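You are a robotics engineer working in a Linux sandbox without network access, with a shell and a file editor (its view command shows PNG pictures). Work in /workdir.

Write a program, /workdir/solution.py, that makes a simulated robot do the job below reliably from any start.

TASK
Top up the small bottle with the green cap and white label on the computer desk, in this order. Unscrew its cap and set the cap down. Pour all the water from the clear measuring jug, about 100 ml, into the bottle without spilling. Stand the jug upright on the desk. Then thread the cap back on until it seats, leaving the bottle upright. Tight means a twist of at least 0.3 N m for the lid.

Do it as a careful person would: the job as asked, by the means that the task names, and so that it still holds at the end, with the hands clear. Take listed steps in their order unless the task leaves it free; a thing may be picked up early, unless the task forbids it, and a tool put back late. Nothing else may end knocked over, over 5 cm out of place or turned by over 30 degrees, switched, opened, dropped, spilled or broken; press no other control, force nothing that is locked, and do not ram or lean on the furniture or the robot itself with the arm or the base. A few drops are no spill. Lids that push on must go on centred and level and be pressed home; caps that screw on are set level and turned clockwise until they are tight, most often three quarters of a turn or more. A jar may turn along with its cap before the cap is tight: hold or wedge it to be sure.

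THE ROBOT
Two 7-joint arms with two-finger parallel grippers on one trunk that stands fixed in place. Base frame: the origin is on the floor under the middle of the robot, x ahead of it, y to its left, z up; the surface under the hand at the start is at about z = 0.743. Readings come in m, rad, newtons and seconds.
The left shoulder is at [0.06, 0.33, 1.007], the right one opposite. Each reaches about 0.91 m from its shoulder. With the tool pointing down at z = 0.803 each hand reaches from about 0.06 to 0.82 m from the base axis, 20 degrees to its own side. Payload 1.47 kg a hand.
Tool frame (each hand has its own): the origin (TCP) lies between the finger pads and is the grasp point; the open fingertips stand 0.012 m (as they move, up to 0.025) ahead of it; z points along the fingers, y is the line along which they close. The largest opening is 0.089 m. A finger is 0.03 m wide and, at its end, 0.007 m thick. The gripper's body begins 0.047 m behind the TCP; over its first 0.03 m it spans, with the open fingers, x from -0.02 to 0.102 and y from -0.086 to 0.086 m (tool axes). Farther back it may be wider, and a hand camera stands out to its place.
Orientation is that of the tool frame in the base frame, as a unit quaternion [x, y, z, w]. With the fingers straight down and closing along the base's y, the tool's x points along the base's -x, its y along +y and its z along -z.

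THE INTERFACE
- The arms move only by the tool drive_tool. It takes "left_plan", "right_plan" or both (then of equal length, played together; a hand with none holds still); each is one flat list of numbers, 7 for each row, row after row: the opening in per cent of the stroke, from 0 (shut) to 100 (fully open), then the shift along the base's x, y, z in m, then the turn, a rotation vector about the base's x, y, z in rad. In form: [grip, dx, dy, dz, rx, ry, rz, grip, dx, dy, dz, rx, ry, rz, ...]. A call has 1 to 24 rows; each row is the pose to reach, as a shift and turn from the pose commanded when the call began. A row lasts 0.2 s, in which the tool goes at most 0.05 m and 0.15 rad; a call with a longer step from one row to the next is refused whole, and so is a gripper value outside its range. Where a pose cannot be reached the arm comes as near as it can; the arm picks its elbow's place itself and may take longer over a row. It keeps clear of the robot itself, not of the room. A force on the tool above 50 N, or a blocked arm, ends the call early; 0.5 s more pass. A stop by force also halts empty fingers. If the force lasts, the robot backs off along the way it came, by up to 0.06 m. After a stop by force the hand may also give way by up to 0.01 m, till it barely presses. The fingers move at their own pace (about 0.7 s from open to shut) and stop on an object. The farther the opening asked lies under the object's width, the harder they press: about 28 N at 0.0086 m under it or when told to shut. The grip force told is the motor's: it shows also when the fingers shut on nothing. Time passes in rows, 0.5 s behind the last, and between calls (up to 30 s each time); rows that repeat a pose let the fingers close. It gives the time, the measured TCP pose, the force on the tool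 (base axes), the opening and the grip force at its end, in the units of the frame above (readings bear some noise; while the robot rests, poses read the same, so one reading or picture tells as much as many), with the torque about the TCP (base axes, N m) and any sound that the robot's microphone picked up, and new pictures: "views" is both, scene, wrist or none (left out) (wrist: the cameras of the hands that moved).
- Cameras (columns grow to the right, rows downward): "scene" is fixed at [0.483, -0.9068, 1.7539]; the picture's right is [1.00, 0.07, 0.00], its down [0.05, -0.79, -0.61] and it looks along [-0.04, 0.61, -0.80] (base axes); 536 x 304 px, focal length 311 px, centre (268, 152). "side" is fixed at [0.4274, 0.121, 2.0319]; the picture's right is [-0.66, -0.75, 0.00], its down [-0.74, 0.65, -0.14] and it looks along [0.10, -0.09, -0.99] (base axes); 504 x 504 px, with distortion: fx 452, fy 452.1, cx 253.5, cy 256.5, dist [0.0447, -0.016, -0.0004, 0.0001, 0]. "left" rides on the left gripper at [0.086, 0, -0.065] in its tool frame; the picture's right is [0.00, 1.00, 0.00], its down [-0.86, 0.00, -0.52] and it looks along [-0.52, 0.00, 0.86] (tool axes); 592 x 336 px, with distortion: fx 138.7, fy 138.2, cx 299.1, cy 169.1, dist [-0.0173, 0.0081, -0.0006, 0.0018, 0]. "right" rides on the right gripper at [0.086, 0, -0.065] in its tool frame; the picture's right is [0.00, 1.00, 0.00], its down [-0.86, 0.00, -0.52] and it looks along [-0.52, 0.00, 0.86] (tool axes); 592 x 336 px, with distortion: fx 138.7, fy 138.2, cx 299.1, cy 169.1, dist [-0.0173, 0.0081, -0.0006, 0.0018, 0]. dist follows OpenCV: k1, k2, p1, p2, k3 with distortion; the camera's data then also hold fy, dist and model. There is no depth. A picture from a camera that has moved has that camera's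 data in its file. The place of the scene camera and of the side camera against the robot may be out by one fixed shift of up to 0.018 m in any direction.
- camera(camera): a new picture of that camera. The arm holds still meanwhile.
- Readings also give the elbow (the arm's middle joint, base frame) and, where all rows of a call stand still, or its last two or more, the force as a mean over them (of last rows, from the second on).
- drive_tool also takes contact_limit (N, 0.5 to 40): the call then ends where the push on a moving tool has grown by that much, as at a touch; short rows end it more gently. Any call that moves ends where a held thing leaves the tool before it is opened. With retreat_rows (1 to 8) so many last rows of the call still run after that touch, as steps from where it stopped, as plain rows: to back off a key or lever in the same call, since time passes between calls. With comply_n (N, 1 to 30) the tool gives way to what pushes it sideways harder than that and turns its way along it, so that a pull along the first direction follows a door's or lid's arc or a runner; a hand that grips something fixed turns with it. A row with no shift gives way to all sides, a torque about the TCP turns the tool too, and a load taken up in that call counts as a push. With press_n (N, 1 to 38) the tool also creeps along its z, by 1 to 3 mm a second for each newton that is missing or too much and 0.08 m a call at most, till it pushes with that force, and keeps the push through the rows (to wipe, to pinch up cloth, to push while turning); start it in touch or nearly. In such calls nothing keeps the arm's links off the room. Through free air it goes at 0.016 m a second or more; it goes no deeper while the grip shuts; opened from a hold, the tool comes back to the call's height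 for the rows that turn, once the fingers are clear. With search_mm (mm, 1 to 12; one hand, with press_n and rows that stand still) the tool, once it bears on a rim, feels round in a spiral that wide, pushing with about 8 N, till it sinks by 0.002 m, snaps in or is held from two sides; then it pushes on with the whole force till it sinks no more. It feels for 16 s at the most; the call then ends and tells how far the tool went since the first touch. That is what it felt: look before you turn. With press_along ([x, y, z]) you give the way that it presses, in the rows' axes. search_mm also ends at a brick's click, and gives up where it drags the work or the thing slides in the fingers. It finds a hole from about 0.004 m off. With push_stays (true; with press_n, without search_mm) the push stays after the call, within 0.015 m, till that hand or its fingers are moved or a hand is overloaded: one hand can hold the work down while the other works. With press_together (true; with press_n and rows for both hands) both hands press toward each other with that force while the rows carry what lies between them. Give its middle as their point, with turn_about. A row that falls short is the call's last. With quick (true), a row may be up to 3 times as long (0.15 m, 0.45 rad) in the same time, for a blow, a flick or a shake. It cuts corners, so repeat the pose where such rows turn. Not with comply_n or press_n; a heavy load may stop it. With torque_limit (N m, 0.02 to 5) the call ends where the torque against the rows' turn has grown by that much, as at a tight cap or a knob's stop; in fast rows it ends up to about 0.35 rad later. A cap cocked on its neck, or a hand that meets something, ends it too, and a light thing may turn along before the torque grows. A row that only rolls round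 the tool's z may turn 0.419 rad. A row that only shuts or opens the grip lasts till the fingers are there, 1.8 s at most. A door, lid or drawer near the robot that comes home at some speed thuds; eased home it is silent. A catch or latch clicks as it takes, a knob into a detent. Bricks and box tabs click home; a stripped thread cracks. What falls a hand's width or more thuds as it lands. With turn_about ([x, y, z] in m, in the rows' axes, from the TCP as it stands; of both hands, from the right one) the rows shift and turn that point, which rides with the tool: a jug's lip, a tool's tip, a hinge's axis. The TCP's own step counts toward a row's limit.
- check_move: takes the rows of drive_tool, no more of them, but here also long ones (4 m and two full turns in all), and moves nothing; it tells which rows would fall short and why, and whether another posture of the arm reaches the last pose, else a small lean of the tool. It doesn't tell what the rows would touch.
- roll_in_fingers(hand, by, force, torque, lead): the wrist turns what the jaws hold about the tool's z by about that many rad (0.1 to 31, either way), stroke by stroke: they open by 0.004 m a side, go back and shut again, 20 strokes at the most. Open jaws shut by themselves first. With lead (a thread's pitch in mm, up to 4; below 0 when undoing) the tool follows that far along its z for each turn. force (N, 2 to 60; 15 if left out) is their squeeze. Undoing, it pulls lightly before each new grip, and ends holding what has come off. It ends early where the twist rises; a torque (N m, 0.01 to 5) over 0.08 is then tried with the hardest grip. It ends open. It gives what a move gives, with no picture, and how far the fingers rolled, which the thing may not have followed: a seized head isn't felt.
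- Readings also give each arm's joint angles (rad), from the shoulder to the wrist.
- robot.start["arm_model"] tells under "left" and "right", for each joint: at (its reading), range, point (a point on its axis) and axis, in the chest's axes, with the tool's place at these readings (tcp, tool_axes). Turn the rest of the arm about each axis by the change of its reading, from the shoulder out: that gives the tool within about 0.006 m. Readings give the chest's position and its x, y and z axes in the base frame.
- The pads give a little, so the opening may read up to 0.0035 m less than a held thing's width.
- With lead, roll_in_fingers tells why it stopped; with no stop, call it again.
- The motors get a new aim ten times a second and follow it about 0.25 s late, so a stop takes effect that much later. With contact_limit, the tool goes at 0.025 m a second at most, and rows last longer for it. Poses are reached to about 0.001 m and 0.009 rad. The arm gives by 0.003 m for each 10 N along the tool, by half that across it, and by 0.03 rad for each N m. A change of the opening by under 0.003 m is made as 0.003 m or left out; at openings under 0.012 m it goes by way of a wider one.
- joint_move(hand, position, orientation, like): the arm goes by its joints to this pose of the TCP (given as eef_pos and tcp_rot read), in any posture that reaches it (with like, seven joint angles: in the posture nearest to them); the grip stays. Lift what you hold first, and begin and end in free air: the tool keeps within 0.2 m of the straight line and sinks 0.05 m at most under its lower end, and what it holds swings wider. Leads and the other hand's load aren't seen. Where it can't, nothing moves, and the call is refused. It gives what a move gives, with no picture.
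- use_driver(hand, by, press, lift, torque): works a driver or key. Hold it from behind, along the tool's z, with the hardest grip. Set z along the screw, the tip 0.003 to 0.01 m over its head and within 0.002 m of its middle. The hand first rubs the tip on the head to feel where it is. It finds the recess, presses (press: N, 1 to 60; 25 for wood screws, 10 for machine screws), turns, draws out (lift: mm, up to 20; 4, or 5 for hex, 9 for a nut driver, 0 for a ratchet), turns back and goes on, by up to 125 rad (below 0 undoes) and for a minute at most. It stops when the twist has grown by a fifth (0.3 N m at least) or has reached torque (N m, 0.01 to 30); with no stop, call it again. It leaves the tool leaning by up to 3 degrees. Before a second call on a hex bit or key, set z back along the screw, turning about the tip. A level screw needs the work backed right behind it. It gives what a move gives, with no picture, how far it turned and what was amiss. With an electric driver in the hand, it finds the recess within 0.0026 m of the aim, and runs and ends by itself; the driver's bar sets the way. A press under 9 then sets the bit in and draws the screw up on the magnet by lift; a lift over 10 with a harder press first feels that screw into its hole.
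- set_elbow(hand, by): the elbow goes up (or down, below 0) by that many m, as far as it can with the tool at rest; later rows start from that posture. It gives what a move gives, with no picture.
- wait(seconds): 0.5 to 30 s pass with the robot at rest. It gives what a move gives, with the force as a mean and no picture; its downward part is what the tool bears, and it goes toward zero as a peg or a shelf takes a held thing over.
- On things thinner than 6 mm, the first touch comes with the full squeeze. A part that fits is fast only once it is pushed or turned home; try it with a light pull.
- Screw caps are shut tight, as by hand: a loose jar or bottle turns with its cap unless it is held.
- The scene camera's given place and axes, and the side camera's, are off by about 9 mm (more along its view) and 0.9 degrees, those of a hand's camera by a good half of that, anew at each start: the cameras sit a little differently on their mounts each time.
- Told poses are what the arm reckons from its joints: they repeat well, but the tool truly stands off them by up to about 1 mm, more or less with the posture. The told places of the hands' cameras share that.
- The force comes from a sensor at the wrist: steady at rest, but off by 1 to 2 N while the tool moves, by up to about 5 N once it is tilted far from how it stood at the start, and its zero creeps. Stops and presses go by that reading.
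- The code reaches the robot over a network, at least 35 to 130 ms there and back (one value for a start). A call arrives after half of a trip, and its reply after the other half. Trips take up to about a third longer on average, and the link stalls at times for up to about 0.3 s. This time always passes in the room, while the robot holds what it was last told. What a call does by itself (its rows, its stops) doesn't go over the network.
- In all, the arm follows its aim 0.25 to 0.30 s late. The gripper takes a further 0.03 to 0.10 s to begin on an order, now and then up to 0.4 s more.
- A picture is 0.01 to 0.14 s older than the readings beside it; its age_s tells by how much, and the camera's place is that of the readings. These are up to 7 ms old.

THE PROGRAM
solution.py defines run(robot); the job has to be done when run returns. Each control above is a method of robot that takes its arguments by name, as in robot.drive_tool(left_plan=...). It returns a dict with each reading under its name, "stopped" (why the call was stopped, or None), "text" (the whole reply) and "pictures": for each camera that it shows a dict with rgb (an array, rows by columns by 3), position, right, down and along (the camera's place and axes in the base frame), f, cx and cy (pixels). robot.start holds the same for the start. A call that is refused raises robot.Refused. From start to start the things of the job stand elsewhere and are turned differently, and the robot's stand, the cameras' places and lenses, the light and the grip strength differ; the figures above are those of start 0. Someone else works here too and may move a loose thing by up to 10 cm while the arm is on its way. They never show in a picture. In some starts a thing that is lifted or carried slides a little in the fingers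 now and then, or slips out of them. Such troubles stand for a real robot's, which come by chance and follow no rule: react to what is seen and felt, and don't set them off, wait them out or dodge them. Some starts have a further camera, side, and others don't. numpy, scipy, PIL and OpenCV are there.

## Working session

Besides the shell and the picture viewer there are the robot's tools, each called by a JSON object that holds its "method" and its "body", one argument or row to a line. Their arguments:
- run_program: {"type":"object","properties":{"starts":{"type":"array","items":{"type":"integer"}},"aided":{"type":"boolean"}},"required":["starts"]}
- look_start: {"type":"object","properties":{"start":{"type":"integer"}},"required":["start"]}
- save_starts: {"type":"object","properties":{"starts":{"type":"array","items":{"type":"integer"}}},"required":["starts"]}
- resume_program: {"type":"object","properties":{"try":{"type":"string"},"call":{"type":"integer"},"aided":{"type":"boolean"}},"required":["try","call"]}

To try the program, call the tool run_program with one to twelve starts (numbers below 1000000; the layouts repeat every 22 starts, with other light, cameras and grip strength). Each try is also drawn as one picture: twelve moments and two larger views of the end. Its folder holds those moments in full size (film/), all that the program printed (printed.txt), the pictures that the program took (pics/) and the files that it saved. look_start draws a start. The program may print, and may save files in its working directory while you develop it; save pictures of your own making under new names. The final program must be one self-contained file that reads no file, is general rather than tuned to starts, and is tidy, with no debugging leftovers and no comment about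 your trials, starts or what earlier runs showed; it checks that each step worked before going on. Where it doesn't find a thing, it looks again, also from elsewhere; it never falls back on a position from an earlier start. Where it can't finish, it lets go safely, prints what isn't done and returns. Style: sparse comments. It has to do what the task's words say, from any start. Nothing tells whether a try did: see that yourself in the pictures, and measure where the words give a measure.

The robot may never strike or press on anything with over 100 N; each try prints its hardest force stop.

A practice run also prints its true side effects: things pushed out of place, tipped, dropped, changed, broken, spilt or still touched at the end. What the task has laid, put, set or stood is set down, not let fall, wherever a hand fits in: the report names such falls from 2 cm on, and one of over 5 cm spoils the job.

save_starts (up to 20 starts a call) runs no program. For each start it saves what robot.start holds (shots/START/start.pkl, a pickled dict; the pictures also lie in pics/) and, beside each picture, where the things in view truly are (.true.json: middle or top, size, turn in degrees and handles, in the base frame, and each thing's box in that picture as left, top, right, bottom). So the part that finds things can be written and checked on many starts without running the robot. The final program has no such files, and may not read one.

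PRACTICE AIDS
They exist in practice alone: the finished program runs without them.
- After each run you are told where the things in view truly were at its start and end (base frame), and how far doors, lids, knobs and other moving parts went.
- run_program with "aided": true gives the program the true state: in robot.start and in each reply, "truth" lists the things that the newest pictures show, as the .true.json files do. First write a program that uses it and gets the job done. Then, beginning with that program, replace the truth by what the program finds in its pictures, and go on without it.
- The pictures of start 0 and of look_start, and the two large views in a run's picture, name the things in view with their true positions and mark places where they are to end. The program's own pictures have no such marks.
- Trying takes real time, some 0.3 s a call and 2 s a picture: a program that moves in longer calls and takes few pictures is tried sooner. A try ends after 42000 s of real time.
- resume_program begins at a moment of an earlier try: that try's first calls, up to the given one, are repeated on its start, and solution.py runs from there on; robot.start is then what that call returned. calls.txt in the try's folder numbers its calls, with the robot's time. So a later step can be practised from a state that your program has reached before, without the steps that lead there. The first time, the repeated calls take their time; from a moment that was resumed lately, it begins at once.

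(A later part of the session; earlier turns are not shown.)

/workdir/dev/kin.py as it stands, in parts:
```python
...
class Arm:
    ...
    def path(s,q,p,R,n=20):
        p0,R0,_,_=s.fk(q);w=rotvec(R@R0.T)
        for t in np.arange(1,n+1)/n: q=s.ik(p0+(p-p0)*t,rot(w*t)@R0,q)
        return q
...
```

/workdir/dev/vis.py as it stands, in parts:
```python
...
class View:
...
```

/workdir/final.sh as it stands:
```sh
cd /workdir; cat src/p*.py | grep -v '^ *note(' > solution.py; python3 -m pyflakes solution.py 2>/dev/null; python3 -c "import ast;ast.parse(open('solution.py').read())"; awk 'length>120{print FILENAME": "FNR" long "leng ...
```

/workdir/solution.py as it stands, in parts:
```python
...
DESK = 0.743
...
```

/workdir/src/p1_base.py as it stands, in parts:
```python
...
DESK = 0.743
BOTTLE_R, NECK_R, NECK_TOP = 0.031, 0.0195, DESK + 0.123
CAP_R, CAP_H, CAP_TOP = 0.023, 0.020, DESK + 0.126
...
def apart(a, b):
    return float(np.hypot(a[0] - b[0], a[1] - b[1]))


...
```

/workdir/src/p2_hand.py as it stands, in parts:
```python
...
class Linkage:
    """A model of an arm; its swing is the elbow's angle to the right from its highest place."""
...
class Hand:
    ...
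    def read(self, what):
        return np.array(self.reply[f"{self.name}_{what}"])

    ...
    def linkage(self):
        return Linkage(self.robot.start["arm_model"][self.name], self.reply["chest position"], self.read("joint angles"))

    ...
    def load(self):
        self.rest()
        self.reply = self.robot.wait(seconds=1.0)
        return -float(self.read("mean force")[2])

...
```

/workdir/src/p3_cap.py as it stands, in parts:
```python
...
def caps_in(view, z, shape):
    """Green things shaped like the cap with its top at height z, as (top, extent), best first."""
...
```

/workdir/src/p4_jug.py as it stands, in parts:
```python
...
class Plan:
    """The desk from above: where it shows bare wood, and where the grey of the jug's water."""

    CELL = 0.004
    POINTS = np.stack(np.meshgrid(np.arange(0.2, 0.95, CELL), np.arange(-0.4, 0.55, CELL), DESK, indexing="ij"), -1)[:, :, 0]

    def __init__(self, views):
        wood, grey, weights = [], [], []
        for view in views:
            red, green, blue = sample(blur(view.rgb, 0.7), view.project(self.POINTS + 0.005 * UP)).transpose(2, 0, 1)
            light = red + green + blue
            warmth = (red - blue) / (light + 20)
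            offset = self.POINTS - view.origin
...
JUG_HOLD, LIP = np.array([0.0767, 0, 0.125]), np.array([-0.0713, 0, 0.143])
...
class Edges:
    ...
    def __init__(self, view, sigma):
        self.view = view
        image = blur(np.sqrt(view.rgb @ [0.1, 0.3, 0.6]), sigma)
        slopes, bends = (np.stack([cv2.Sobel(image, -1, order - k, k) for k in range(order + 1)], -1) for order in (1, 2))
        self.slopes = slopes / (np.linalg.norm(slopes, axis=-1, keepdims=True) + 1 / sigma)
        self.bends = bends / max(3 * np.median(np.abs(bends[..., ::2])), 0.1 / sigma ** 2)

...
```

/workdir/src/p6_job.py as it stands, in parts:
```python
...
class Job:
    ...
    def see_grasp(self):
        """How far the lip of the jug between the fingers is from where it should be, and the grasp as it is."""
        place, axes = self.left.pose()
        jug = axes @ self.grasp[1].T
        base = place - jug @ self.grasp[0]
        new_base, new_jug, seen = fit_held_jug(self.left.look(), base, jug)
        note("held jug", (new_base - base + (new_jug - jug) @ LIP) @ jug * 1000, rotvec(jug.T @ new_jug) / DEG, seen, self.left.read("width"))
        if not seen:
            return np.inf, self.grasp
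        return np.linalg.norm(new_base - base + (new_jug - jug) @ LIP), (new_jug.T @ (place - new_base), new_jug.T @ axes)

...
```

```bash
cd /workdir && python3 - <<'EOF'
import re
def sub(path, a, b, count=1):
    s=open(path).read()
    assert a in s, (path,a)
    s=s.replace(a,b) if count==0 else s.replace(a,b,count)
    open(path,'w').write(s)
sub('src/p2_hand.py','''        return Linkage(self.robot.start["arm_model"][self.name], self.reply["chest position"], self.read("joint angles"))''',
'''        model = self.robot.start["arm_model"][self.name]
        return Linkage(model, self.reply["chest position"], self.read("joint angles"))''')
sub('src/p4_jug.py','''    POINTS = np.stack(np.meshgrid(np.arange(0.2, 0.95, CELL), np.arange(-0.4, 0.55, CELL), DESK, indexing="ij"), -1)[:, :, 0]''',
'''    POINTS = np.dstack(np.meshgrid(np.arange(0.2, 0.95, CELL), np.arange(-0.4, 0.55, CELL), DESK, indexing="ij"))''')
sub('src/p4_jug.py','''        slopes, bends = (np.stack([cv2.Sobel(image, -1, order - k, k) for k in range(order + 1)], -1) for order in (1, 2))''',
'''        slopes, bends = (np.dstack([cv2.Sobel(image, -1, order - k, k) for k in range(order + 1)]) for order in (1, 2))''')
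sub('src/p6_job.py','''        return np.linalg.norm(new_base - base + (new_jug - jug) @ LIP), (new_jug.T @ (place - new_base), new_jug.T @ axes)''',
'''        miss = np.linalg.norm(new_base - base + (new_jug - jug) @ LIP)
        return miss, (new_jug.T @ (place - new_base), new_jug.T @ axes)''')
s=open('src/p2_hand.py').read()
s=re.sub(r'\bSTROKE\b','WIDEST',s)
open('src/p2_hand.py','w').write(s)
import numpy as np
a=np.stack(np.meshgrid(np.arange(0.2, 0.95, .004), np.arange(-0.4, 0.55, .004), .743, indexing="ij"), -1)[:, :, 0]
b=np.dstack(np.meshgrid(np.arange(0.2, 0.95, .004), np.arange(-0.4, 0.55, .004), .743, indexing="ij"))
print(a.shape,b.shape,(a==b).all())
EOF
grep -n 'STROKE\|WIDEST\|LOWEST_YAW' src/*.py; grep -n 'note(' src/*.py | head -40; sh final.sh
python3 - <<'EOF'
import ast,collections
src=open('/workdir/solution.py').read()
t=ast.parse(src)
names=collections.Counter()
for n in ast.walk(t):
    if isinstance(n,ast.Name) and isinstance(n.ctx,ast.Load): names[n.id]+=1
    if isinstance(n,ast.Attribute) and isinstance(n.ctx,ast.Load): names[n.attr]+=1
for n in ast.walk(t):
    if isinstance(n,ast.Name) and isinstance(n.ctx,ast.Store) and names[n.id]==0 and n.id!='_': print('unused',n.id,n.lineno)
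    if isinstance(n,ast.Attribute) and isinstance(n.ctx,ast.Store) and names[n.attr]==0: print('unused attr',n.attr,n.lineno)
    if isinstance(n,(ast.FunctionDef,ast.ClassDef)) and names[n.name]==0: print('unused def',n.name,n.lineno)
    if isinstance(n,ast.arg) and names[n.arg]==0: print('unused arg',n.arg,n.lineno)
# per function unused locals
for f in ast.walk(t):
    if isinstance(f,ast.FunctionDef):
        st={n.id for n in ast.walk(f) if isinstance(n,ast.Name) and isinstance(n.ctx,ast.Store)}|{a.arg for a in f.args.args}
        ld={n.id for n in ast.walk(f) if isinstance(n,ast.Name) and isinstance(n.ctx,ast.Load)}
        u=st-ld-{'_','self'}
        if u: print(f.name,u)
EOF
```

```text
(188, 238, 3) (188, 238, 3) True
src/p2_hand.py:4:WIDEST, LOWEST_YAW = 0.089, 165 * DEG
src/p2_hand.py:197:        self.jaws(max(self.grip, min(100 * (self.read("width") + 0.012) / WIDEST, 100)))
src/p6_job.py:9:CAP_GRIP, CAP_OPEN, THREAD, STROKES = 0.005, 64, 0.004, 4
src/p6_job.py:147:                place = place + THREAD / STROKES * UP
src/p6_job.py:149:                self.sealed = stroke < STROKES
src/p6_job.py:362:                    self.jug, self.jug_yaw = base, wrap(yaw, LOWEST_YAW + 90 * DEG)
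src/p2_hand.py:175:                note("cross", swing / DEG)
src/p2_hand.py:180:            note("swing", swing / DEG, goal / DEG, self.linkage().swing / DEG)
src/p4_jug.py:153:    note("marks", float((on - off)[scores.argmax()]))
src/p6_job.py:80:            note("mount", mount * 1000, fitted, misfit, len(pictures))
src/p6_job.py:192:        note("spot", places[worth.argmax()], yaws[worth.argmax()] / DEG, gaps[worth.argmax()])
src/p6_job.py:205:            note("touch", (left.place - place) * 1000)
src/p6_job.py:232:        note("room", gaps[0], gaps[best], shifts[best], yaws[best] / DEG, free[best])
src/p6_job.py:271:                note("cap", self.cap, moved)
src/p6_job.py:296:        note("held cap", offset * 1000, misfit)
src/p6_job.py:301:        note("seat", (left.place - seat) * 1000)
src/p6_job.py:305:            note("searched", (left.pose()[0] - seat) * 1000)
src/p6_job.py:313:            note("screw", (CAP_YAWS[1] - left.yaw) / DEG, left.read("moment"), left.read("contact_force"), (left.pose()[0] - self.bottle) * 1000)
src/p6_job.py:328:            note("twist", twist)
src/p6_job.py:360:                note("jug", base, yaw / DEG, score)
src/p6_job.py:383:            note("jug near", base, yaw / DEG, score, latest)
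src/p6_job.py:431:        note("held jug", (new_base - base + (new_jug - jug) @ LIP) @ jug * 1000, rotvec(jug.T @ new_jug) / DEG, seen, self.left.read("width"))
src/p6_job.py:449:        note("carry", self.left.linkage().swing / DEG, (self.left.pose()[0] - self.left.place) * 1000, self.left.read("contact_force"))
src/p6_job.py:470:        note("poured", left.linkage().swing / DEG)
src/p6_job.py:495:                note("weights", self.full_weight, weight)
src/p6_job.py:505:        note("stood", (base - self.jug) * 1000, score)
src/p6_job.py:532:                note("SLIP", self.held)
src/p6_job.py:562:        note("STEP", _)
1095 solution.py
unused def run 1078
unused def __init__ 107
unused def __init__ 143
unused def __init__ 281
unused def __init__ 402
unused def __init__ 480
unused def __init__ 570
unused NECK_R 18
```

```bash
cd /workdir && ls shots | tr '\n' ' '; ls shots/1000 shots/1000/pics; python3 -c "
import json;d=json.load(open([__import__('glob').glob('shots/1000/pics/*left*.true.json')][0][0]));print(json.dumps(d)[:1500])"
```

```text
0 1 10 1000 1001 1002 1003 1004 1005 1006 1007 1008 1009 1010 1011 1012 1013 1014 1015 1016 1017 1018 1019 11 12 13 14 15 16 17 18 19 2 20 21 22 23 24 25 26 27 28 29 3 30 31 32 33 34 35 36 37 38 39 4 5 6 7 8 9 shots/1000:
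pics
start.pkl

shots/1000/pics:
000_left.json
000_left.png
000_left.true.json
000_right.json
000_right.png
000_right.true.json
000_scene.json
000_scene.png
000_scene.true.json
000_side.json
000_side.png
000_side.true.json
{"time_s": 0.0, "things": [{"name": "vitamin bottle", "centre": [0.465, -0.054, 0.804], "size": [0.062, 0.062, 0.123], "yaw": -62.0, "tilt": 0, "foot_top_z": [0.743, 0.866], "box": [241, 135, 265, 160]}, {"name": "measuring jug", "centre": [0.461, 0.117, 0.815], "size": [0.173, 0.12, 0.145], "yaw": 12.0, "tilt": 0, "foot_top_z": [0.743, 0.888], "handles": [[0.54, 0.135, 0.823]], "box": [281, 124, 324, 178]}, {"name": "desk top", "top": [0.67, -0.09, 0.743], "size": [0.58, 0.98], "yaw": 0.0}, {"name": "lid", "centre": [0.465, -0.054, 0.859], "size": [0.046, 0.046, 0.02], "yaw": -62.0, "tilt": 0, "foot_top_z": [0.849, 0.869], "box": [239, 147, 256, 163]}, {"name": "laptop lid", "centre": [0.485, -0.295, 0.761], "handles": [[0.374, -0.293, 0.761]], "moves": "turns", "axis": [0.02, 1.0, 0.0], "pivot": [0.597, -0.297, 0.761], "now": -0.0, "shut_open": [0.0, 112.0], "box": [135, 118, 244, 175]}, {"name": "laptop", "centre": [0.488, -0.295, 0.749], "size": [0.33, 0.225, 0.013], "yaw": -91.0, "tilt": 0, "foot_top_z": [0.743, 0.756], "box": [231, 120, 244, 174]}]}
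```

```bash
cd /workdir && python3 - <<'EOF'
import re
s=open('src/p1_base.py').read()
s=s.replace("BOTTLE_R, NECK_R, NECK_TOP = 0.031, 0.0195, DESK + 0.123","BOTTLE_R, NECK_TOP = 0.031, DESK + 0.123")
open('src/p1_base.py','w').write(s)
EOF
grep -n NECK_R src/*.py dev/w_*.py; sh final.sh
python3 - <<'EOF'
import pickle,json,glob,os,sys
sys.path.insert(0,'/workdir')
import numpy as np, solution as S
for d in sorted(glob.glob('/workdir/shots/*'),key=lambda p:int(os.path.basename(p))):
    st=pickle.load(open(d+'/start.pkl','rb'))
    lid=None
    for f in glob.glob(d+'/pics/*.true.json'):
        for t in json.load(open(f))['things']:
            if t['name']=='lid': lid=np.array(t['centre'])
    out=[]
    for n in ('left','right','side','scene'):
        if n in st['pictures']:
            c=S.caps_in(S.View(st['pictures'][n]),S.CAP_TOP,S.SEALED_CAP)
            out.append(n+':'+','.join('%d'%(1000*S.apart(t,lid)) for t,_ in c))
    print(os.path.basename(d),' '.join(out))
EOF
```

```text
1095 solution.py
0 left:9 right:12 side:27 scene:8
1 left:3 right:2 side:4 scene:14
2 left:6 right:9 side:20 scene:27
3 left:9 right:11 side:20 scene:28
4 left:5 right:10 side:31 scene:17
5 left:8 right:7 side:22 scene:23
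6 left:8 right:5 side:20 scene:24
7 left:3 right:0 side:2 scene:29
8 left:6 right:3 side:15 scene:27
9 left:10 right:12 side:17 scene:42
10 left:5 right:4 side:17 scene:29
11 left:2 right:3 side:28 scene:28
12 left:5 right:3 side:22 scene:29
13 left:4 right:5 side:14 scene:40
14 left:6 right:2 side:15 scene:15
15 left:2 right:2 side:5 scene:16
16 left:5 right:6 side:16 scene:5
17 left:9 right:5 side:3 scene:11
18 left:10 right:2 side:9 scene:9
19 left: right:7 side:14 scene:47
20 left:8 right:5 side:11 scene:15
21 left:3 right:2 side:19 scene:6
22 left:2 right:5 side:27 scene:54
23 left:9 right:2 side:12 scene:19
24 left:2 right:2 side:12 scene:23
25 left:5 right:7 side:7 scene:30
26 left:4 right:10 side:11 scene:11
27 left:10 right:3 side:19 scene:17
28 left:12 right:7 side:10 scene:28
29 left:7 right:6 side:21 scene:35
30 left:2 right:4 side:15 scene:5
31 left:4 right:7 side:12 scene:13
32 left:7 right:12 side:7 scene:40
33 left:6 right:4 side:8 scene:26
34 left:8 right:2 side:20 scene:15
35 left:9 right:2 side:9 scene:17
36 left:5 right:6 side:24 scene:22
37 left:4 right:2 side:21 scene:41
38 left:9 right:5 side:12 scene:24
39 left:6 right:10 side:15 scene:28
1000 left:9 right:8 side:10 scene:35
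1001 left:9 right:2 side:16 scene:42
1002 left:11 right:6 side:5 scene:32
1003 left:11 right:5 side:9 scene:35
1004 left:4 right:7 side:13 scene:24
1005 left:13 right:7 side:19 scene:6
1006 left:5 right:6 side:13 scene:19
1007 left:9 right:2 side:8 scene:13
1008 left:0 right:6 side:11 scene:12
1009 left:4 right:2 side:8 scene:29
1010 left:4 right:6 side:9 scene:29
1011 left:2 right:2 side:31 scene:24
1012 left:3 right:14 side:24 scene:30
1013 left:3 right:4 side:19 scene:4
1014 left:4 right:3 side:25 scene:7
1015 left:2 right:3 side:14 scene:21
1016 left:9 right:5 side:10 scene:38
1017 left:3 right:2 side:7 scene:21
1018 left:4 right:5 side:21 scene:25
1019 left:7 right:9 side:30 scene:18
```

{"method": "run_program", "body": {
  "starts": [88,89,90,91,92,93,94,95,96,97,98]
}}

```text
start 88: the program ran to its end; ended at 248 s after 145 calls; force stops 0; side effects: none; picture: runs/030_start88/film.png
truly, at the start (base frame, m): vitamin bottle middle [0.419, -0.005, 0.804], turned -114.0 degrees; measuring jug middle [0.485, 0.133, 0.815], turned 12.0 degrees; desk top top [0.67, -0.14, 0.743], turned 0.0 degrees; lid middle [0.419, -0.005, 0.859], turned -114.0 degrees
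truly, at the end (base frame, m): vitamin bottle middle [0.419, -0.006, 0.804], turned -114.0 degrees; measuring jug middle [0.486, 0.133, 0.815], turned 13.0 degrees; desk top top [0.67, -0.14, 0.743], turned 0.0 degrees; lid middle [0.419, -0.006, 0.859], turned -25.0 degrees; laptop lid middle [0.485, -0.345, 0.761], turned to -0.0 degrees (shut 0.0, open 112.0); laptop middle [0.488, -0.345, 0.749], turned -91.0 degrees; computer number pad 0 key middle [0.662, -0.212, 0.76], slid to -0.0 (shut 0.0, open 0.003); computer space key middle [0.635, -0.026, 0.76], slid to -0.0 (shut 0.0, open 0.003); computer m key middle [0.66, -0.073, 0.76], slid to -0.0 (shut 0.0, open 0.003); computer n key middle [0.659, -0.053, 0.76], slid to -0.0 (shut 0.0, open 0.003); computer enter key middle [0.682, -0.145, 0.76], slid to -0.0 (shut 0.0, open 0.003); computer l key middle [0.681, -0.107, 0.76], slid to -0.0 (shut 0.0, open 0.003); computer keyboard middle [0.678, -0.1, 0.75], turned -89.0 degrees; computer b key middle [0.659, -0.033, 0.76], slid to -0.0 (shut 0.0, open 0.003); computer number pad 1 key middle [0.683, -0.212, 0.76], slid to -0.0 (shut 0.0, open 0.003); computer k key middle [0.681, -0.087, 0.76], slid to -0.0 (shut 0.0, open 0.003)
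truly, parts that move: laptop lid turns from 0 (shut) to 112 (open) degrees: -0 at the start, -0 to -0 on the way, -0 at the end; computer number pad 0 key slides from 0 (shut) to 3 (open) mm: -0 at the start, -0 to -0 on the way, -0 at the end; computer m key slides from 0 (shut) to 3 (open) mm: -0 at the start, -0 to -0 on the way, -0 at the end; computer space key slides from 0 (shut) to 3 (open) mm: -0 at the start, -0 to -0 on the way, -0 at the end; computer enter key slides from 0 (shut) to 3 (open) mm: -0 at the start, -0 to -0 on the way, -0 at the end; computer number pad 1 key slides from 0 (shut) to 3 (open) mm: -0 at the start, -0 to -0 on the way, -0 at the end; computer n key slides from 0 (shut) to 3 (open) mm: -0 at the start, -0 to -0 on the way, -0 at the end; computer number pad 2 key slides from 0 (shut) to 3 (open) mm: -0 at the start, -0 to -0 on the way, -0 at the end

start 89: the program ran to its end; ended at 251 s after 144 calls; force stops 0; side effects: none; picture: runs/030_start89/film.png
truly, at the start (base frame, m): vitamin bottle middle [0.569, -0.161, 0.804], turned -40.0 degrees; measuring jug middle [0.479, 0.047, 0.815], turned 98.0 degrees; desk top top [0.72, -0.19, 0.743], turned 0.0 degrees; lid middle [0.569, -0.161, 0.859], turned -40.0 degrees; power bank middle [0.57, 0.23, 0.75], turned 70.0 degrees; computer space key middle [0.685, -0.076, 0.76], slid to -0.0 (shut 0.0, open 0.003)
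truly, at the end (base frame, m): vitamin bottle middle [0.546, -0.14, 0.804], turned -42.0 degrees; measuring jug middle [0.479, 0.047, 0.815], turned 98.0 degrees; desk top top [0.72, -0.19, 0.743], turned 0.0 degrees; lid middle [0.546, -0.14, 0.859], turned 48.0 degrees; laptop lid middle [0.535, -0.395, 0.761], turned to -0.0 degrees (shut 0.0, open 112.0); laptop middle [0.538, -0.395, 0.749], turned -91.0 degrees; computer number pad 0 key middle [0.712, -0.262, 0.76], slid to -0.0 (shut 0.0, open 0.003); display cable plug middle [0.664, -0.417, 0.75], turned -91.0 degrees; computer number pad 2 key middle [0.733, -0.283, 0.76], slid to -0.0 (shut 0.0, open 0.003); computer number pad 3 key middle [0.734, -0.304, 0.76], slid to -0.0 (shut 0.0, open 0.003); computer number pad 1 key middle [0.733, -0.262, 0.76], slid to -0.0 (shut 0.0, open 0.003); computer enter key middle [0.732, -0.195, 0.76], slid to -0.0 (shut 0.0, open 0.003); computer number pad 5 key middle [0.754, -0.283, 0.76], slid to -0.0 (shut 0.0, open 0.003); computer number pad 6 key middle [0.755, -0.304, 0.76], slid to -0.0 (shut 0.0, open 0.003); computer number pad 4 key middle [0.754, -0.262, 0.76], slid to -0.0 (shut 0.0, open 0.003); computer l key middle [0.731, -0.157, 0.76], slid to -0.0 (shut 0.0, open 0.003)
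truly, parts that move: computer space key slides from 0 (shut) to 3 (open) mm: -0 at the start, -0 to -0 on the way, -0 at the end; laptop lid turns from 0 (shut) to 112 (open) degrees: -0 at the start, -0 to -0 on the way, -0 at the end; computer number pad 0 key slides from 0 (shut) to 3 (open) mm: -0 at the start, -0 to -0 on the way, -0 at the end; computer number pad 3 key slides from 0 (shut) to 3 (open) mm: -0 at the start, -0 to -0 on the way, -0 at the end; computer number pad 2 key slides from 0 (shut) to 3 (open) mm: -0 at the start, -0 to -0 on the way, -0 at the end; computer number pad 1 key slides from 0 (shut) to 3 (open) mm: -0 at the start, -0 to -0 on the way, -0 at the end; computer number pad 6 key slides from 0 (shut) to 3 (open) mm: -0 at the start, -0 to -0 on the way, -0 at the end; computer number pad 5 key slides from 0 (shut) to 3 (open) mm: -0 at the start, -0 to -0 on the way, -0 at the end

start 90: the program ran to its end; ended at 210 s after 141 calls; force stops 0; side effects: none; picture: runs/030_start90/film.png
truly, at the start (base frame, m): vitamin bottle middle [0.408, -0.005, 0.804], turned -175.0 degrees; measuring jug middle [0.406, 0.13, 0.815], turned 180.0 degrees; desk top top [0.62, -0.09, 0.743], turned 0.0 degrees; lid middle [0.408, -0.005, 0.859], turned -175.0 degrees; laptop lid middle [0.435, -0.295, 0.761], turned to -0.0 degrees (shut 0.0, open 112.0); power bank middle [0.47, 0.33, 0.75], turned 70.0 degrees; laptop middle [0.438, -0.295, 0.749], turned -91.0 degrees; monitor screen middle [0.802, -0.15, 1.054], turned to 8.0 degrees (shut -4.0, open 14.0)
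truly, at the end (base frame, m): vitamin bottle middle [0.409, -0.005, 0.804], turned -175.0 degrees; measuring jug middle [0.55, 0.076, 0.83], turned 37.0 degrees; desk top top [0.62, -0.09, 0.743], turned 0.0 degrees; laptop lid middle [0.435, -0.295, 0.761], turned to -0.0 degrees (shut 0.0, open 112.0); laptop middle [0.438, -0.295, 0.749], turned -91.0 degrees; computer number pad 0 key middle [0.612, -0.162, 0.76], slid to -0.0 (shut 0.0, open 0.003); lid middle [0.63, 0.176, 0.753], turned 130.0 degrees; computer z key middle [0.607, 0.097, 0.76], slid to -0.0 (shut 0.0, open 0.003); computer number pad 1 key middle [0.633, -0.162, 0.76], slid to -0.0 (shut 0.0, open 0.003); computer a key middle [0.628, 0.103, 0.76], slid to -0.0 (shut 0.0, open 0.003); computer number pad 2 key middle [0.633, -0.183, 0.76], slid to -0.0 (shut 0.0, open 0.003); computer q key middle [0.649, 0.109, 0.76], slid to -0.0 (shut 0.0, open 0.003); display cable plug middle [0.564, -0.317, 0.75], turned -91.0 degrees; computer enter key middle [0.632, -0.095, 0.76], slid to -0.0 (shut 0.0, open 0.003); computer number pad 3 key middle [0.634, -0.204, 0.76], slid to -0.0 (shut 0.0, open 0.003); computer 1 key middle [0.67, 0.116, 0.76], slid to -0.0 (shut 0.0, open 0.003)
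truly, parts that move: laptop lid turns from 0 (shut) to 112 (open) degrees: -0 at the start, -0 to -0 on the way, -0 at the end; monitor screen turns from -4 (shut) to 14 (open) degrees: 8 at the start, 8 to 8 on the way, 8 at the end; computer number pad 0 key slides from 0 (shut) to 3 (open) mm: -0 at the start, -0 to -0 on the way, -0 at the end; computer number pad 2 key slides from 0 (shut) to 3 (open) mm: -0 at the start, -0 to -0 on the way, -0 at the end; computer number pad 3 key slides from 0 (shut) to 3 (open) mm: -0 at the start, -0 to -0 on the way, -0 at the end; computer number pad 1 key slides from 0 (shut) to 3 (open) mm: -0 at the start, -0 to -0 on the way, -0 at the end; computer enter key slides from 0 (shut) to 3 (open) mm: -0 at the start, -0 to -0 on the way, -0 at the end; computer number pad 5 key slides from 0 (shut) to 3 (open) mm: -0 at the start, -0 to -0 on the way, -0 at the end
Stopped: the jug was not found. Not done: pour the water, stand the emptied jug on the desk, screw the cap on.

start 91: the program ran to its end; ended at 242 s after 139 calls; force stops 0; side effects: none; picture: runs/030_start91/film.png
truly, at the start (base frame, m): vitamin bottle middle [0.45, -0.071, 0.804], turned 26.0 degrees; measuring jug middle [0.45, 0.113, 0.815], turned 147.0 degrees; desk top top [0.67, -0.14, 0.743], turned 0.0 degrees; lid middle [0.45, -0.071, 0.859], turned 26.0 degrees; laptop lid middle [0.485, -0.345, 0.761], turned to -0.0 degrees (shut 0.0, open 112.0); laptop middle [0.488, -0.345, 0.749], turned -91.0 degrees
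truly, at the end (base frame, m): vitamin bottle middle [0.45, -0.071, 0.804], turned 25.0 degrees; measuring jug middle [0.448, 0.112, 0.815], turned 144.0 degrees; desk top top [0.67, -0.14, 0.743], turned 0.0 degrees; lid middle [0.45, -0.071, 0.859], turned 115.0 degrees; laptop lid middle [0.485, -0.345, 0.761], turned to -0.0 degrees (shut 0.0, open 112.0); laptop middle [0.488, -0.345, 0.749], turned -91.0 degrees; computer number pad 0 key middle [0.662, -0.212, 0.76], slid to -0.0 (shut 0.0, open 0.003); display cable plug middle [0.614, -0.367, 0.75], turned -91.0 degrees; computer number pad 1 key middle [0.683, -0.212, 0.76], slid to -0.0 (shut 0.0, open 0.003); computer number pad 2 key middle [0.683, -0.233, 0.76], slid to -0.0 (shut 0.0, open 0.003); computer number pad 3 key middle [0.684, -0.254, 0.76], slid to -0.0 (shut 0.0, open 0.003); computer enter key middle [0.682, -0.145, 0.76], slid to -0.0 (shut 0.0, open 0.003); computer number pad 4 key middle [0.704, -0.212, 0.76], slid to -0.0 (shut 0.0, open 0.003); computer number pad 5 key middle [0.704, -0.233, 0.76], slid to -0.0 (shut 0.0, open 0.003); computer m key middle [0.66, -0.073, 0.76], slid to -0.0 (shut 0.0, open 0.003); computer l key middle [0.681, -0.107, 0.76], slid to -0.0 (shut 0.0, open 0.003)
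truly, parts that move: laptop lid turns from 0 (shut) to 112 (open) degrees: -0 at the start, -0 to -0 on the way, -0 at the end; computer number pad 0 key slides from 0 (shut) to 3 (open) mm: -0 at the start, -0 to -0 on the way, -0 at the end; computer number pad 2 key slides from 0 (shut) to 3 (open) mm: -0 at the start, -0 to -0 on the way, -0 at the end; computer number pad 3 key slides from 0 (shut) to 3 (open) mm: -0 at the start, -0 to -0 on the way, -0 at the end; computer number pad 1 key slides from 0 (shut) to 3 (open) mm: -0 at the start, -0 to -0 on the way, -0 at the end; computer enter key slides from 0 (shut) to 3 (open) mm: -0 at the start, -0 to -0 on the way, -0 at the end; computer number pad 5 key slides from 0 (shut) to 3 (open) mm: -0 at the start, -0 to -0 on the way, -0 at the end; computer number pad 6 key slides from 0 (shut) to 3 (open) mm: -0 at the start, -0 to -0 on the way, -0 at the end

start 92: the program ran to its end; ended at 250 s after 142 calls; force stops 0; side effects: none; picture: runs/030_start92/film.png
truly, at the start (base frame, m): vitamin bottle middle [0.471, -0.034, 0.804], turned 80.0 degrees; measuring jug middle [0.493, 0.145, 0.815], turned 104.0 degrees; desk top top [0.67, -0.09, 0.743], turned 0.0 degrees; lid middle [0.471, -0.034, 0.859], turned 80.0 degrees; power bank middle [0.52, 0.33, 0.75], turned 70.0 degrees; laptop lid middle [0.485, -0.295, 0.761], turned to -0.0 degrees (shut 0.0, open 112.0); laptop middle [0.488, -0.295, 0.749], turned -91.0 degrees
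truly, at the end (base frame, m): vitamin bottle middle [0.471, -0.034, 0.804], turned 79.0 degrees; measuring jug middle [0.493, 0.143, 0.815], turned 102.0 degrees; desk top top [0.67, -0.09, 0.743], turned 0.0 degrees; lid middle [0.471, -0.034, 0.859], turned 169.0 degrees; laptop lid middle [0.485, -0.295, 0.761], turned to -0.0 degrees (shut 0.0, open 112.0); laptop middle [0.488, -0.295, 0.749], turned -91.0 degrees; computer number pad 0 key middle [0.662, -0.162, 0.76], slid to -0.0 (shut 0.0, open 0.003); display cable plug middle [0.614, -0.317, 0.75], turned -91.0 degrees; computer number pad 2 key middle [0.683, -0.183, 0.76], slid to -0.0 (shut 0.0, open 0.003); computer number pad 1 key middle [0.683, -0.162, 0.76], slid to -0.0 (shut 0.0, open 0.003); computer number pad 3 key middle [0.684, -0.204, 0.76], slid to -0.0 (shut 0.0, open 0.003); computer enter key middle [0.682, -0.095, 0.76], slid to -0.0 (shut 0.0, open 0.003); computer number pad 5 key middle [0.704, -0.183, 0.76], slid to -0.0 (shut 0.0, open 0.003); computer number pad 4 key middle [0.704, -0.162, 0.76], slid to -0.0 (shut 0.0, open 0.003); computer number pad 6 key middle [0.705, -0.204, 0.76], slid to -0.0 (shut 0.0, open 0.003); computer l key middle [0.681, -0.057, 0.76], slid to -0.0 (shut 0.0, open 0.003)
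truly, parts that move: laptop lid turns from 0 (shut) to 112 (open) degrees: -0 at the start, -0 to -0 on the way, -0 at the end; computer number pad 0 key slides from 0 (shut) to 3 (open) mm: -0 at the start, -0 to -0 on the way, -0 at the end; computer number pad 3 key slides from 0 (shut) to 3 (open) mm: -0 at the start, -0 to -0 on the way, -0 at the end; computer number pad 2 key slides from 0 (shut) to 3 (open) mm: -0 at the start, -0 to -0 on the way, -0 at the end; computer number pad 1 key slides from 0 (shut) to 3 (open) mm: -0 at the start, -0 to -0 on the way, -0 at the end; computer number pad 6 key slides from 0 (shut) to 3 (open) mm: -0 at the start, -0 to -0 on the way, -0 at the end; computer number pad 5 key slides from 0 (shut) to 3 (open) mm: -0 at the start, -0 to -0 on the way, -0 at the end; computer number pad 4 key slides from 0 (shut) to 3 (open) mm: -0 at the start, -0 to -0 on the way, -0 at the end

start 93: the program ran to its end; ended at 244 s after 144 calls; force stops 0; side effects: none; picture: runs/030_start93/film.png
truly, at the start (base frame, m): vitamin bottle middle [0.488, -0.039, 0.804], turned -39.0 degrees; measuring jug middle [0.488, 0.139, 0.815], turned 74.0 degrees; desk top top [0.67, -0.09, 0.743], turned 0.0 degrees; lid middle [0.488, -0.039, 0.859], turned -39.0 degrees; laptop lid middle [0.485, -0.295, 0.761], turned to -0.0 degrees (shut 0.0, open 112.0); laptop middle [0.488, -0.295, 0.749], turned -91.0 degrees
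truly, at the end (base frame, m): vitamin bottle middle [0.488, -0.04, 0.804], turned -41.0 degrees; measuring jug middle [0.488, 0.139, 0.815], turned 73.0 degrees; desk top top [0.67, -0.09, 0.743], turned 0.0 degrees; lid middle [0.488, -0.04, 0.859], turned 45.0 degrees; laptop lid middle [0.485, -0.295, 0.761], turned to -0.0 degrees (shut 0.0, open 112.0); laptop middle [0.488, -0.295, 0.749], turned -91.0 degrees; computer number pad 0 key middle [0.662, -0.162, 0.76], slid to -0.0 (shut 0.0, open 0.003); display cable plug middle [0.614, -0.317, 0.75], turned -91.0 degrees; computer number pad 2 key middle [0.683, -0.183, 0.76], slid to -0.0 (shut 0.0, open 0.003); computer number pad 3 key middle [0.684, -0.204, 0.76], slid to -0.0 (shut 0.0, open 0.003); computer number pad 1 key middle [0.683, -0.162, 0.76], slid to -0.0 (shut 0.0, open 0.003); computer enter key middle [0.682, -0.095, 0.76], slid to -0.0 (shut 0.0, open 0.003); computer number pad 5 key middle [0.704, -0.183, 0.76], slid to -0.0 (shut 0.0, open 0.003); computer number pad 6 key middle [0.705, -0.204, 0.76], slid to -0.0 (shut 0.0, open 0.003); computer number pad 4 key middle [0.704, -0.162, 0.76], slid to -0.0 (shut 0.0, open 0.003); computer l key middle [0.681, -0.057, 0.76], slid to -0.0 (shut 0.0, open 0.003)
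truly, parts that move: laptop lid turns from 0 (shut) to 112 (open) degrees: -0 at the start, -0 to -0 on the way, -0 at the end; computer number pad 0 key slides from 0 (shut) to 3 (open) mm: -0 at the start, -0 to -0 on the way, -0 at the end; computer number pad 3 key slides from 0 (shut) to 3 (open) mm: -0 at the start, -0 to -0 on the way, -0 at the end; computer number pad 2 key slides from 0 (shut) to 3 (open) mm: -0 at the start, -0 to -0 on the way, -0 at the end; computer number pad 1 key slides from 0 (shut) to 3 (open) mm: -0 at the start, -0 to -0 on the way, -0 at the end; computer number pad 6 key slides from 0 (shut) to 3 (open) mm: -0 at the start, -0 to -0 on the way, -0 at the end; computer number pad 5 key slides from 0 (shut) to 3 (open) mm: -0 at the start, -0 to -0 on the way, -0 at the end; computer number pad 4 key slides from 0 (shut) to 3 (open) mm: -0 at the start, -0 to -0 on the way, -0 at the end

start 94: the program ran to its end; ended at 255 s after 140 calls; force stops 0; side effects: none; picture: runs/030_start94/film.png
truly, at the start (base frame, m): vitamin bottle middle [0.505, -0.011, 0.804], turned 162.0 degrees; measuring jug middle [0.438, 0.156, 0.815], turned 113.0 degrees; desk top top [0.67, -0.09, 0.743], turned 0.0 degrees; lid middle [0.505, -0.011, 0.859], turned 162.0 degrees; power bank middle [0.52, 0.33, 0.75], turned 70.0 degrees
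truly, at the end (base frame, m): vitamin bottle middle [0.505, -0.012, 0.804], turned 162.0 degrees; measuring jug middle [0.438, 0.156, 0.815], turned 113.0 degrees; desk top top [0.67, -0.09, 0.743], turned 0.0 degrees; lid middle [0.505, -0.012, 0.859], turned -109.0 degrees; laptop lid middle [0.485, -0.295, 0.761], turned to -0.0 degrees (shut 0.0, open 112.0); laptop middle [0.488, -0.295, 0.749], turned -91.0 degrees; computer number pad 0 key middle [0.662, -0.162, 0.76], slid to -0.0 (shut 0.0, open 0.003); computer number pad 1 key middle [0.683, -0.162, 0.76], slid to -0.0 (shut 0.0, open 0.003); computer number pad 2 key middle [0.683, -0.183, 0.76], slid to -0.0 (shut 0.0, open 0.003); computer number pad 3 key middle [0.684, -0.204, 0.76], slid to -0.0 (shut 0.0, open 0.003); computer enter key middle [0.682, -0.095, 0.76], slid to -0.0 (shut 0.0, open 0.003); display cable plug middle [0.614, -0.317, 0.75], turned -91.0 degrees; computer number pad 4 key middle [0.704, -0.162, 0.76], slid to -0.0 (shut 0.0, open 0.003); computer number pad 5 key middle [0.704, -0.183, 0.76], slid to -0.0 (shut 0.0, open 0.003); computer l key middle [0.681, -0.057, 0.76], slid to -0.0 (shut 0.0, open 0.003); computer number pad 6 key middle [0.705, -0.204, 0.76], slid to -0.0 (shut 0.0, open 0.003)
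truly, parts that move: laptop lid turns from 0 (shut) to 112 (open) degrees: -0 at the start, -0 to -0 on the way, -0 at the end; computer number pad 0 key slides from 0 (shut) to 3 (open) mm: -0 at the start, -0 to -0 on the way, -0 at the end; computer number pad 2 key slides from 0 (shut) to 3 (open) mm: -0 at the start, -0 to -0 on the way, -0 at the end; computer number pad 3 key slides from 0 (shut) to 3 (open) mm: -0 at the start, -0 to -0 on the way, -0 at the end; computer number pad 1 key slides from 0 (shut) to 3 (open) mm: -0 at the start, -0 to -0 on the way, -0 at the end; computer enter key slides from 0 (shut) to 3 (open) mm: -0 at the start, -0 to -0 on the way, -0 at the end; computer number pad 5 key slides from 0 (shut) to 3 (open) mm: -0 at the start, -0 to -0 on the way, -0 at the end; computer number pad 6 key slides from 0 (shut) to 3 (open) mm: -0 at the start, -0 to -0 on the way, -0 at the end

start 95: the program ran to its end; ended at 287 s after 170 calls; force stops 0; side effects: none; picture: runs/030_start95/film.png
truly, at the start (base frame, m): vitamin bottle middle [0.486, -0.048, 0.804], turned -92.0 degrees; measuring jug middle [0.473, 0.1, 0.815], turned -145.0 degrees; desk top top [0.67, -0.14, 0.743], turned 0.0 degrees; lid middle [0.486, -0.048, 0.859], turned -92.0 degrees; power bank middle [0.52, 0.28, 0.75], turned 70.0 degrees
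truly, at the end (base frame, m): vitamin bottle middle [0.484, -0.048, 0.804], turned -92.0 degrees; measuring jug middle [0.472, 0.159, 0.815], turned -147.0 degrees; desk top top [0.67, -0.14, 0.743], turned 0.0 degrees; lid middle [0.484, -0.048, 0.859], turned -32.0 degrees; laptop lid middle [0.485, -0.345, 0.761], turned to -0.0 degrees (shut 0.0, open 112.0); laptop middle [0.488, -0.345, 0.749], turned -91.0 degrees; computer number pad 0 key middle [0.662, -0.212, 0.76], slid to -0.0 (shut 0.0, open 0.003); computer number pad 1 key middle [0.683, -0.212, 0.76], slid to -0.0 (shut 0.0, open 0.003); computer number pad 2 key middle [0.683, -0.233, 0.76], slid to -0.0 (shut 0.0, open 0.003); computer enter key middle [0.682, -0.145, 0.76], slid to -0.0 (shut 0.0, open 0.003); computer number pad 3 key middle [0.684, -0.254, 0.76], slid to -0.0 (shut 0.0, open 0.003); computer m key middle [0.66, -0.073, 0.76], slid to -0.0 (shut 0.0, open 0.003); computer l key middle [0.681, -0.107, 0.76], slid to -0.0 (shut 0.0, open 0.003); display cable plug middle [0.614, -0.367, 0.75], turned -91.0 degrees; computer number pad 4 key middle [0.704, -0.212, 0.76], slid to -0.0 (shut 0.0, open 0.003); computer keyboard middle [0.678, -0.1, 0.75], turned -89.0 degrees
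truly, parts that move: laptop lid turns from 0 (shut) to 112 (open) degrees: -0 at the start, -0 to -0 on the way, -0 at the end; computer number pad 0 key slides from 0 (shut) to 3 (open) mm: -0 at the start, -0 to -0 on the way, -0 at the end; computer number pad 1 key slides from 0 (shut) to 3 (open) mm: -0 at the start, -0 to -0 on the way, -0 at the end; computer number pad 2 key slides from 0 (shut) to 3 (open) mm: -0 at the start, -0 to -0 on the way, -0 at the end; computer number pad 3 key slides from 0 (shut) to 3 (open) mm: -0 at the start, -0 to -0 on the way, -0 at the end; computer enter key slides from 0 (shut) to 3 (open) mm: -0 at the start, -0 to -0 on the way, -0 at the end; computer number pad 4 key slides from 0 (shut) to 3 (open) mm: -0 at the start, -0 to -0 on the way, -0 at the end; computer number pad 5 key slides from 0 (shut) to 3 (open) mm: -0 at the start, -0 to -0 on the way, -0 at the end

start 96: the program ran to its end; ended at 253 s after 150 calls; force stops 0; side effects: none; picture: runs/030_start96/film.png
truly, at the start (base frame, m): vitamin bottle middle [0.403, 0.017, 0.804], turned -102.0 degrees; measuring jug middle [0.453, 0.144, 0.815], turned -7.0 degrees; desk top top [0.67, -0.09, 0.743], turned 0.0 degrees; lid middle [0.403, 0.017, 0.859], turned -102.0 degrees; laptop lid middle [0.485, -0.295, 0.761], turned to -0.0 degrees (shut 0.0, open 112.0); laptop middle [0.488, -0.295, 0.749], turned -91.0 degrees
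truly, at the end (base frame, m): vitamin bottle middle [0.404, 0.016, 0.804], turned -105.0 degrees; measuring jug middle [0.455, 0.144, 0.815], turned -7.0 degrees; desk top top [0.67, -0.09, 0.743], turned 0.0 degrees; lid middle [0.404, 0.016, 0.859], turned -15.0 degrees; laptop lid middle [0.485, -0.295, 0.761], turned to -0.0 degrees (shut 0.0, open 112.0); laptop middle [0.488, -0.295, 0.749], turned -91.0 degrees; computer number pad 0 key middle [0.662, -0.162, 0.76], slid to -0.0 (shut 0.0, open 0.003); computer m key middle [0.66, -0.023, 0.76], slid to -0.0 (shut 0.0, open 0.003); computer space key middle [0.635, 0.024, 0.76], slid to -0.0 (shut 0.0, open 0.003); computer enter key middle [0.682, -0.095, 0.76], slid to -0.0 (shut 0.0, open 0.003); computer number pad 1 key middle [0.683, -0.162, 0.76], slid to -0.0 (shut 0.0, open 0.003); display cable plug middle [0.614, -0.317, 0.75], turned -91.0 degrees; computer number pad 2 key middle [0.683, -0.183, 0.76], slid to -0.0 (shut 0.0, open 0.003); computer n key middle [0.659, -0.003, 0.76], slid to -0.0 (shut 0.0, open 0.003); computer l key middle [0.681, -0.057, 0.76], slid to -0.0 (shut 0.0, open 0.003); computer number pad 3 key middle [0.684, -0.204, 0.76], slid to -0.0 (shut 0.0, open 0.003)
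truly, parts that move: laptop lid turns from 0 (shut) to 112 (open) degrees: -0 at the start, -0 to -0 on the way, -0 at the end; computer number pad 0 key slides from 0 (shut) to 3 (open) mm: -0 at the start, -0 to -0 on the way, -0 at the end; computer number pad 1 key slides from 0 (shut) to 3 (open) mm: -0 at the start, -0 to -0 on the way, -0 at the end; computer number pad 2 key slides from 0 (shut) to 3 (open) mm: -0 at the start, -0 to -0 on the way, -0 at the end; computer number pad 3 key slides from 0 (shut) to 3 (open) mm: -0 at the start, -0 to -0 on the way, -0 at the end; computer enter key slides from 0 (shut) to 3 (open) mm: -0 at the start, -0 to -0 on the way, -0 at the end; computer m key slides from 0 (shut) to 3 (open) mm: -0 at the start, -0 to -0 on the way, -0 at the end; computer l key slides from 0 (shut) to 3 (open) mm: -0 at the start, -0 to -0 on the way, -0 at the end

start 97: the program ran to its end; ended at 254 s after 150 calls; force stops 0; side effects: none; picture: runs/030_start97/film.png
truly, at the start (base frame, m): vitamin bottle middle [0.405, -0.02, 0.804], turned -13.0 degrees; measuring jug middle [0.392, 0.124, 0.815], turned 3.0 degrees; desk top top [0.62, -0.09, 0.743], turned 0.0 degrees; lid middle [0.405, -0.02, 0.859], turned -13.0 degrees; power bank middle [0.47, 0.33, 0.75], turned 70.0 degrees; computer z key middle [0.607, 0.097, 0.76], slid to -0.0 (shut 0.0, open 0.003); computer x key middle [0.608, 0.077, 0.76], slid to -0.0 (shut 0.0, open 0.003); computer space key middle [0.585, 0.024, 0.76], slid to -0.0 (shut 0.0, open 0.003); computer c key middle [0.608, 0.057, 0.76], slid to -0.0 (shut 0.0, open 0.003); computer a key middle [0.628, 0.103, 0.76], slid to -0.0 (shut 0.0, open 0.003);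 charging cable middle [0.603, 0.269, 0.747]; computer v key middle [0.608, 0.037, 0.76], slid to -0.0 (shut 0.0, open 0.003); computer s key middle [0.629, 0.083, 0.76], slid to -0.0 (shut 0.0, open 0.003); computer d key middle [0.629, 0.063, 0.76], slid to -0.0 (shut 0.0, open 0.003); computer b key middle [0.609, 0.017, 0.76], slid to -0.0 (shut 0.0, open 0.003)
truly, at the end (base frame, m): vitamin bottle middle [0.406, -0.021, 0.804], turned -15.0 degrees; measuring jug middle [0.392, 0.125, 0.815], turned 8.0 degrees; desk top top [0.62, -0.09, 0.743], turned 0.0 degrees; lid middle [0.406, -0.021, 0.859], turned 70.0 degrees; laptop lid middle [0.435, -0.295, 0.761], turned to -0.0 degrees (shut 0.0, open 112.0); laptop middle [0.438, -0.295, 0.749], turned -91.0 degrees; computer number pad 0 key middle [0.612, -0.162, 0.76], slid to -0.0 (shut 0.0, open 0.003); display cable plug middle [0.564, -0.317, 0.75], turned -91.0 degrees; computer number pad 1 key middle [0.633, -0.162, 0.76], slid to -0.0 (shut 0.0, open 0.003); computer number pad 2 key middle [0.633, -0.183, 0.76], slid to -0.0 (shut 0.0, open 0.003); computer number pad 3 key middle [0.634, -0.204, 0.76], slid to -0.0 (shut 0.0, open 0.003); computer enter key middle [0.632, -0.095, 0.76], slid to -0.0 (shut 0.0, open 0.003); computer number pad 4 key middle [0.654, -0.162, 0.76], slid to -0.0 (shut 0.0, open 0.003); computer number pad 5 key middle [0.654, -0.183, 0.76], slid to -0.0 (shut 0.0, open 0.003); computer m key middle [0.61, -0.023, 0.76], slid to -0.0 (shut 0.0, open 0.003); computer number pad 6 key middle [0.655, -0.204, 0.76], slid to -0.0 (shut 0.0, open 0.003)
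truly, parts that move: computer z key slides from 0 (shut) to 3 (open) mm: -0 at the start, -0 to -0 on the way, -0 at the end; computer x key slides from 0 (shut) to 3 (open) mm: -0 at the start, -0 to -0 on the way, -0 at the end; computer space key slides from 0 (shut) to 3 (open) mm: -0 at the start, -0 to -0 on the way, -0 at the end; computer c key slides from 0 (shut) to 3 (open) mm: -0 at the start, -0 to -0 on the way, -0 at the end; computer a key slides from 0 (shut) to 3 (open) mm: -0 at the start, -0 to -0 on the way, -0 at the end; computer v key slides from 0 (shut) to 3 (open) mm: -0 at the start, -0 to -0 on the way, -0 at the end; computer s key slides from 0 (shut) to 3 (open) mm: -0 at the start, -0 to -0 on the way, -0 at the end; computer d key slides from 0 (shut) to 3 (open) mm: -0 at the start, -0 to -0 on the way, -0 at the end

start 98: the program ran to its end; ended at 251 s after 144 calls; force stops 0; side effects: none; picture: runs/030_start98/film.png
truly, at the start (base frame, m): vitamin bottle middle [0.465, -0.054, 0.804], turned -62.0 degrees; measuring jug middle [0.461, 0.117, 0.815], turned 12.0 degrees; desk top top [0.67, -0.09, 0.743], turned 0.0 degrees; lid middle [0.465, -0.054, 0.859], turned -62.0 degrees; power bank middle [0.52, 0.33, 0.75], turned 70.0 degrees; laptop lid middle [0.485, -0.295, 0.761], turned to -0.0 degrees (shut 0.0, open 112.0); laptop middle [0.488, -0.295, 0.749], turned -91.0 degrees
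truly, at the end (base frame, m): vitamin bottle middle [0.465, -0.054, 0.804], turned -63.0 degrees; measuring jug middle [0.462, 0.117, 0.815], turned 13.0 degrees; desk top top [0.67, -0.09, 0.743], turned 0.0 degrees; lid middle [0.465, -0.054, 0.859], turned 27.0 degrees; laptop lid middle [0.485, -0.295, 0.761], turned to -0.0 degrees (shut 0.0, open 112.0); laptop middle [0.488, -0.295, 0.749], turned -91.0 degrees; display cable plug middle [0.614, -0.317, 0.75], turned -91.0 degrees; computer number pad 0 key middle [0.662, -0.162, 0.76], slid to -0.0 (shut 0.0, open 0.003); computer number pad 3 key middle [0.684, -0.204, 0.76], slid to -0.0 (shut 0.0, open 0.003); computer number pad 2 key middle [0.683, -0.183, 0.76], slid to -0.0 (shut 0.0, open 0.003); computer number pad 1 key middle [0.683, -0.162, 0.76], slid to -0.0 (shut 0.0, open 0.003); computer number pad 6 key middle [0.705, -0.204, 0.76], slid to -0.0 (shut 0.0, open 0.003); computer number pad 5 key middle [0.704, -0.183, 0.76], slid to -0.0 (shut 0.0, open 0.003); computer enter key middle [0.682, -0.095, 0.76], slid to -0.0 (shut 0.0, open 0.003); computer number pad 4 key middle [0.704, -0.162, 0.76], slid to -0.0 (shut 0.0, open 0.003); computer number pad 9 key middle [0.726, -0.203, 0.76], slid to -0.0 (shut 0.0, open 0.003)
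truly, parts that move: laptop lid turns from 0 (shut) to 112 (open) degrees: -0 at the start, -0 to -0 on the way, -0 at the end; computer number pad 0 key slides from 0 (shut) to 3 (open) mm: -0 at the start, -0 to -0 on the way, -0 at the end; computer number pad 3 key slides from 0 (shut) to 3 (open) mm: -0 at the start, -0 to -0 on the way, -0 at the end; computer number pad 2 key slides from 0 (shut) to 3 (open) mm: -0 at the start, -0 to -0 on the way, -0 at the end; computer number pad 1 key slides from 0 (shut) to 3 (open) mm: -0 at the start, -0 to -0 on the way, -0 at the end; computer number pad 6 key slides from 0 (shut) to 3 (open) mm: -0 at the start, -0 to -0 on the way, -0 at the end; computer number pad 5 key slides from 0 (shut) to 3 (open) mm: -0 at the start, -0 to -0 on the way, -0 at the end; computer number pad 4 key slides from 0 (shut) to 3 (open) mm: -0 at the start, -0 to -0 on the way, -0 at the end
```

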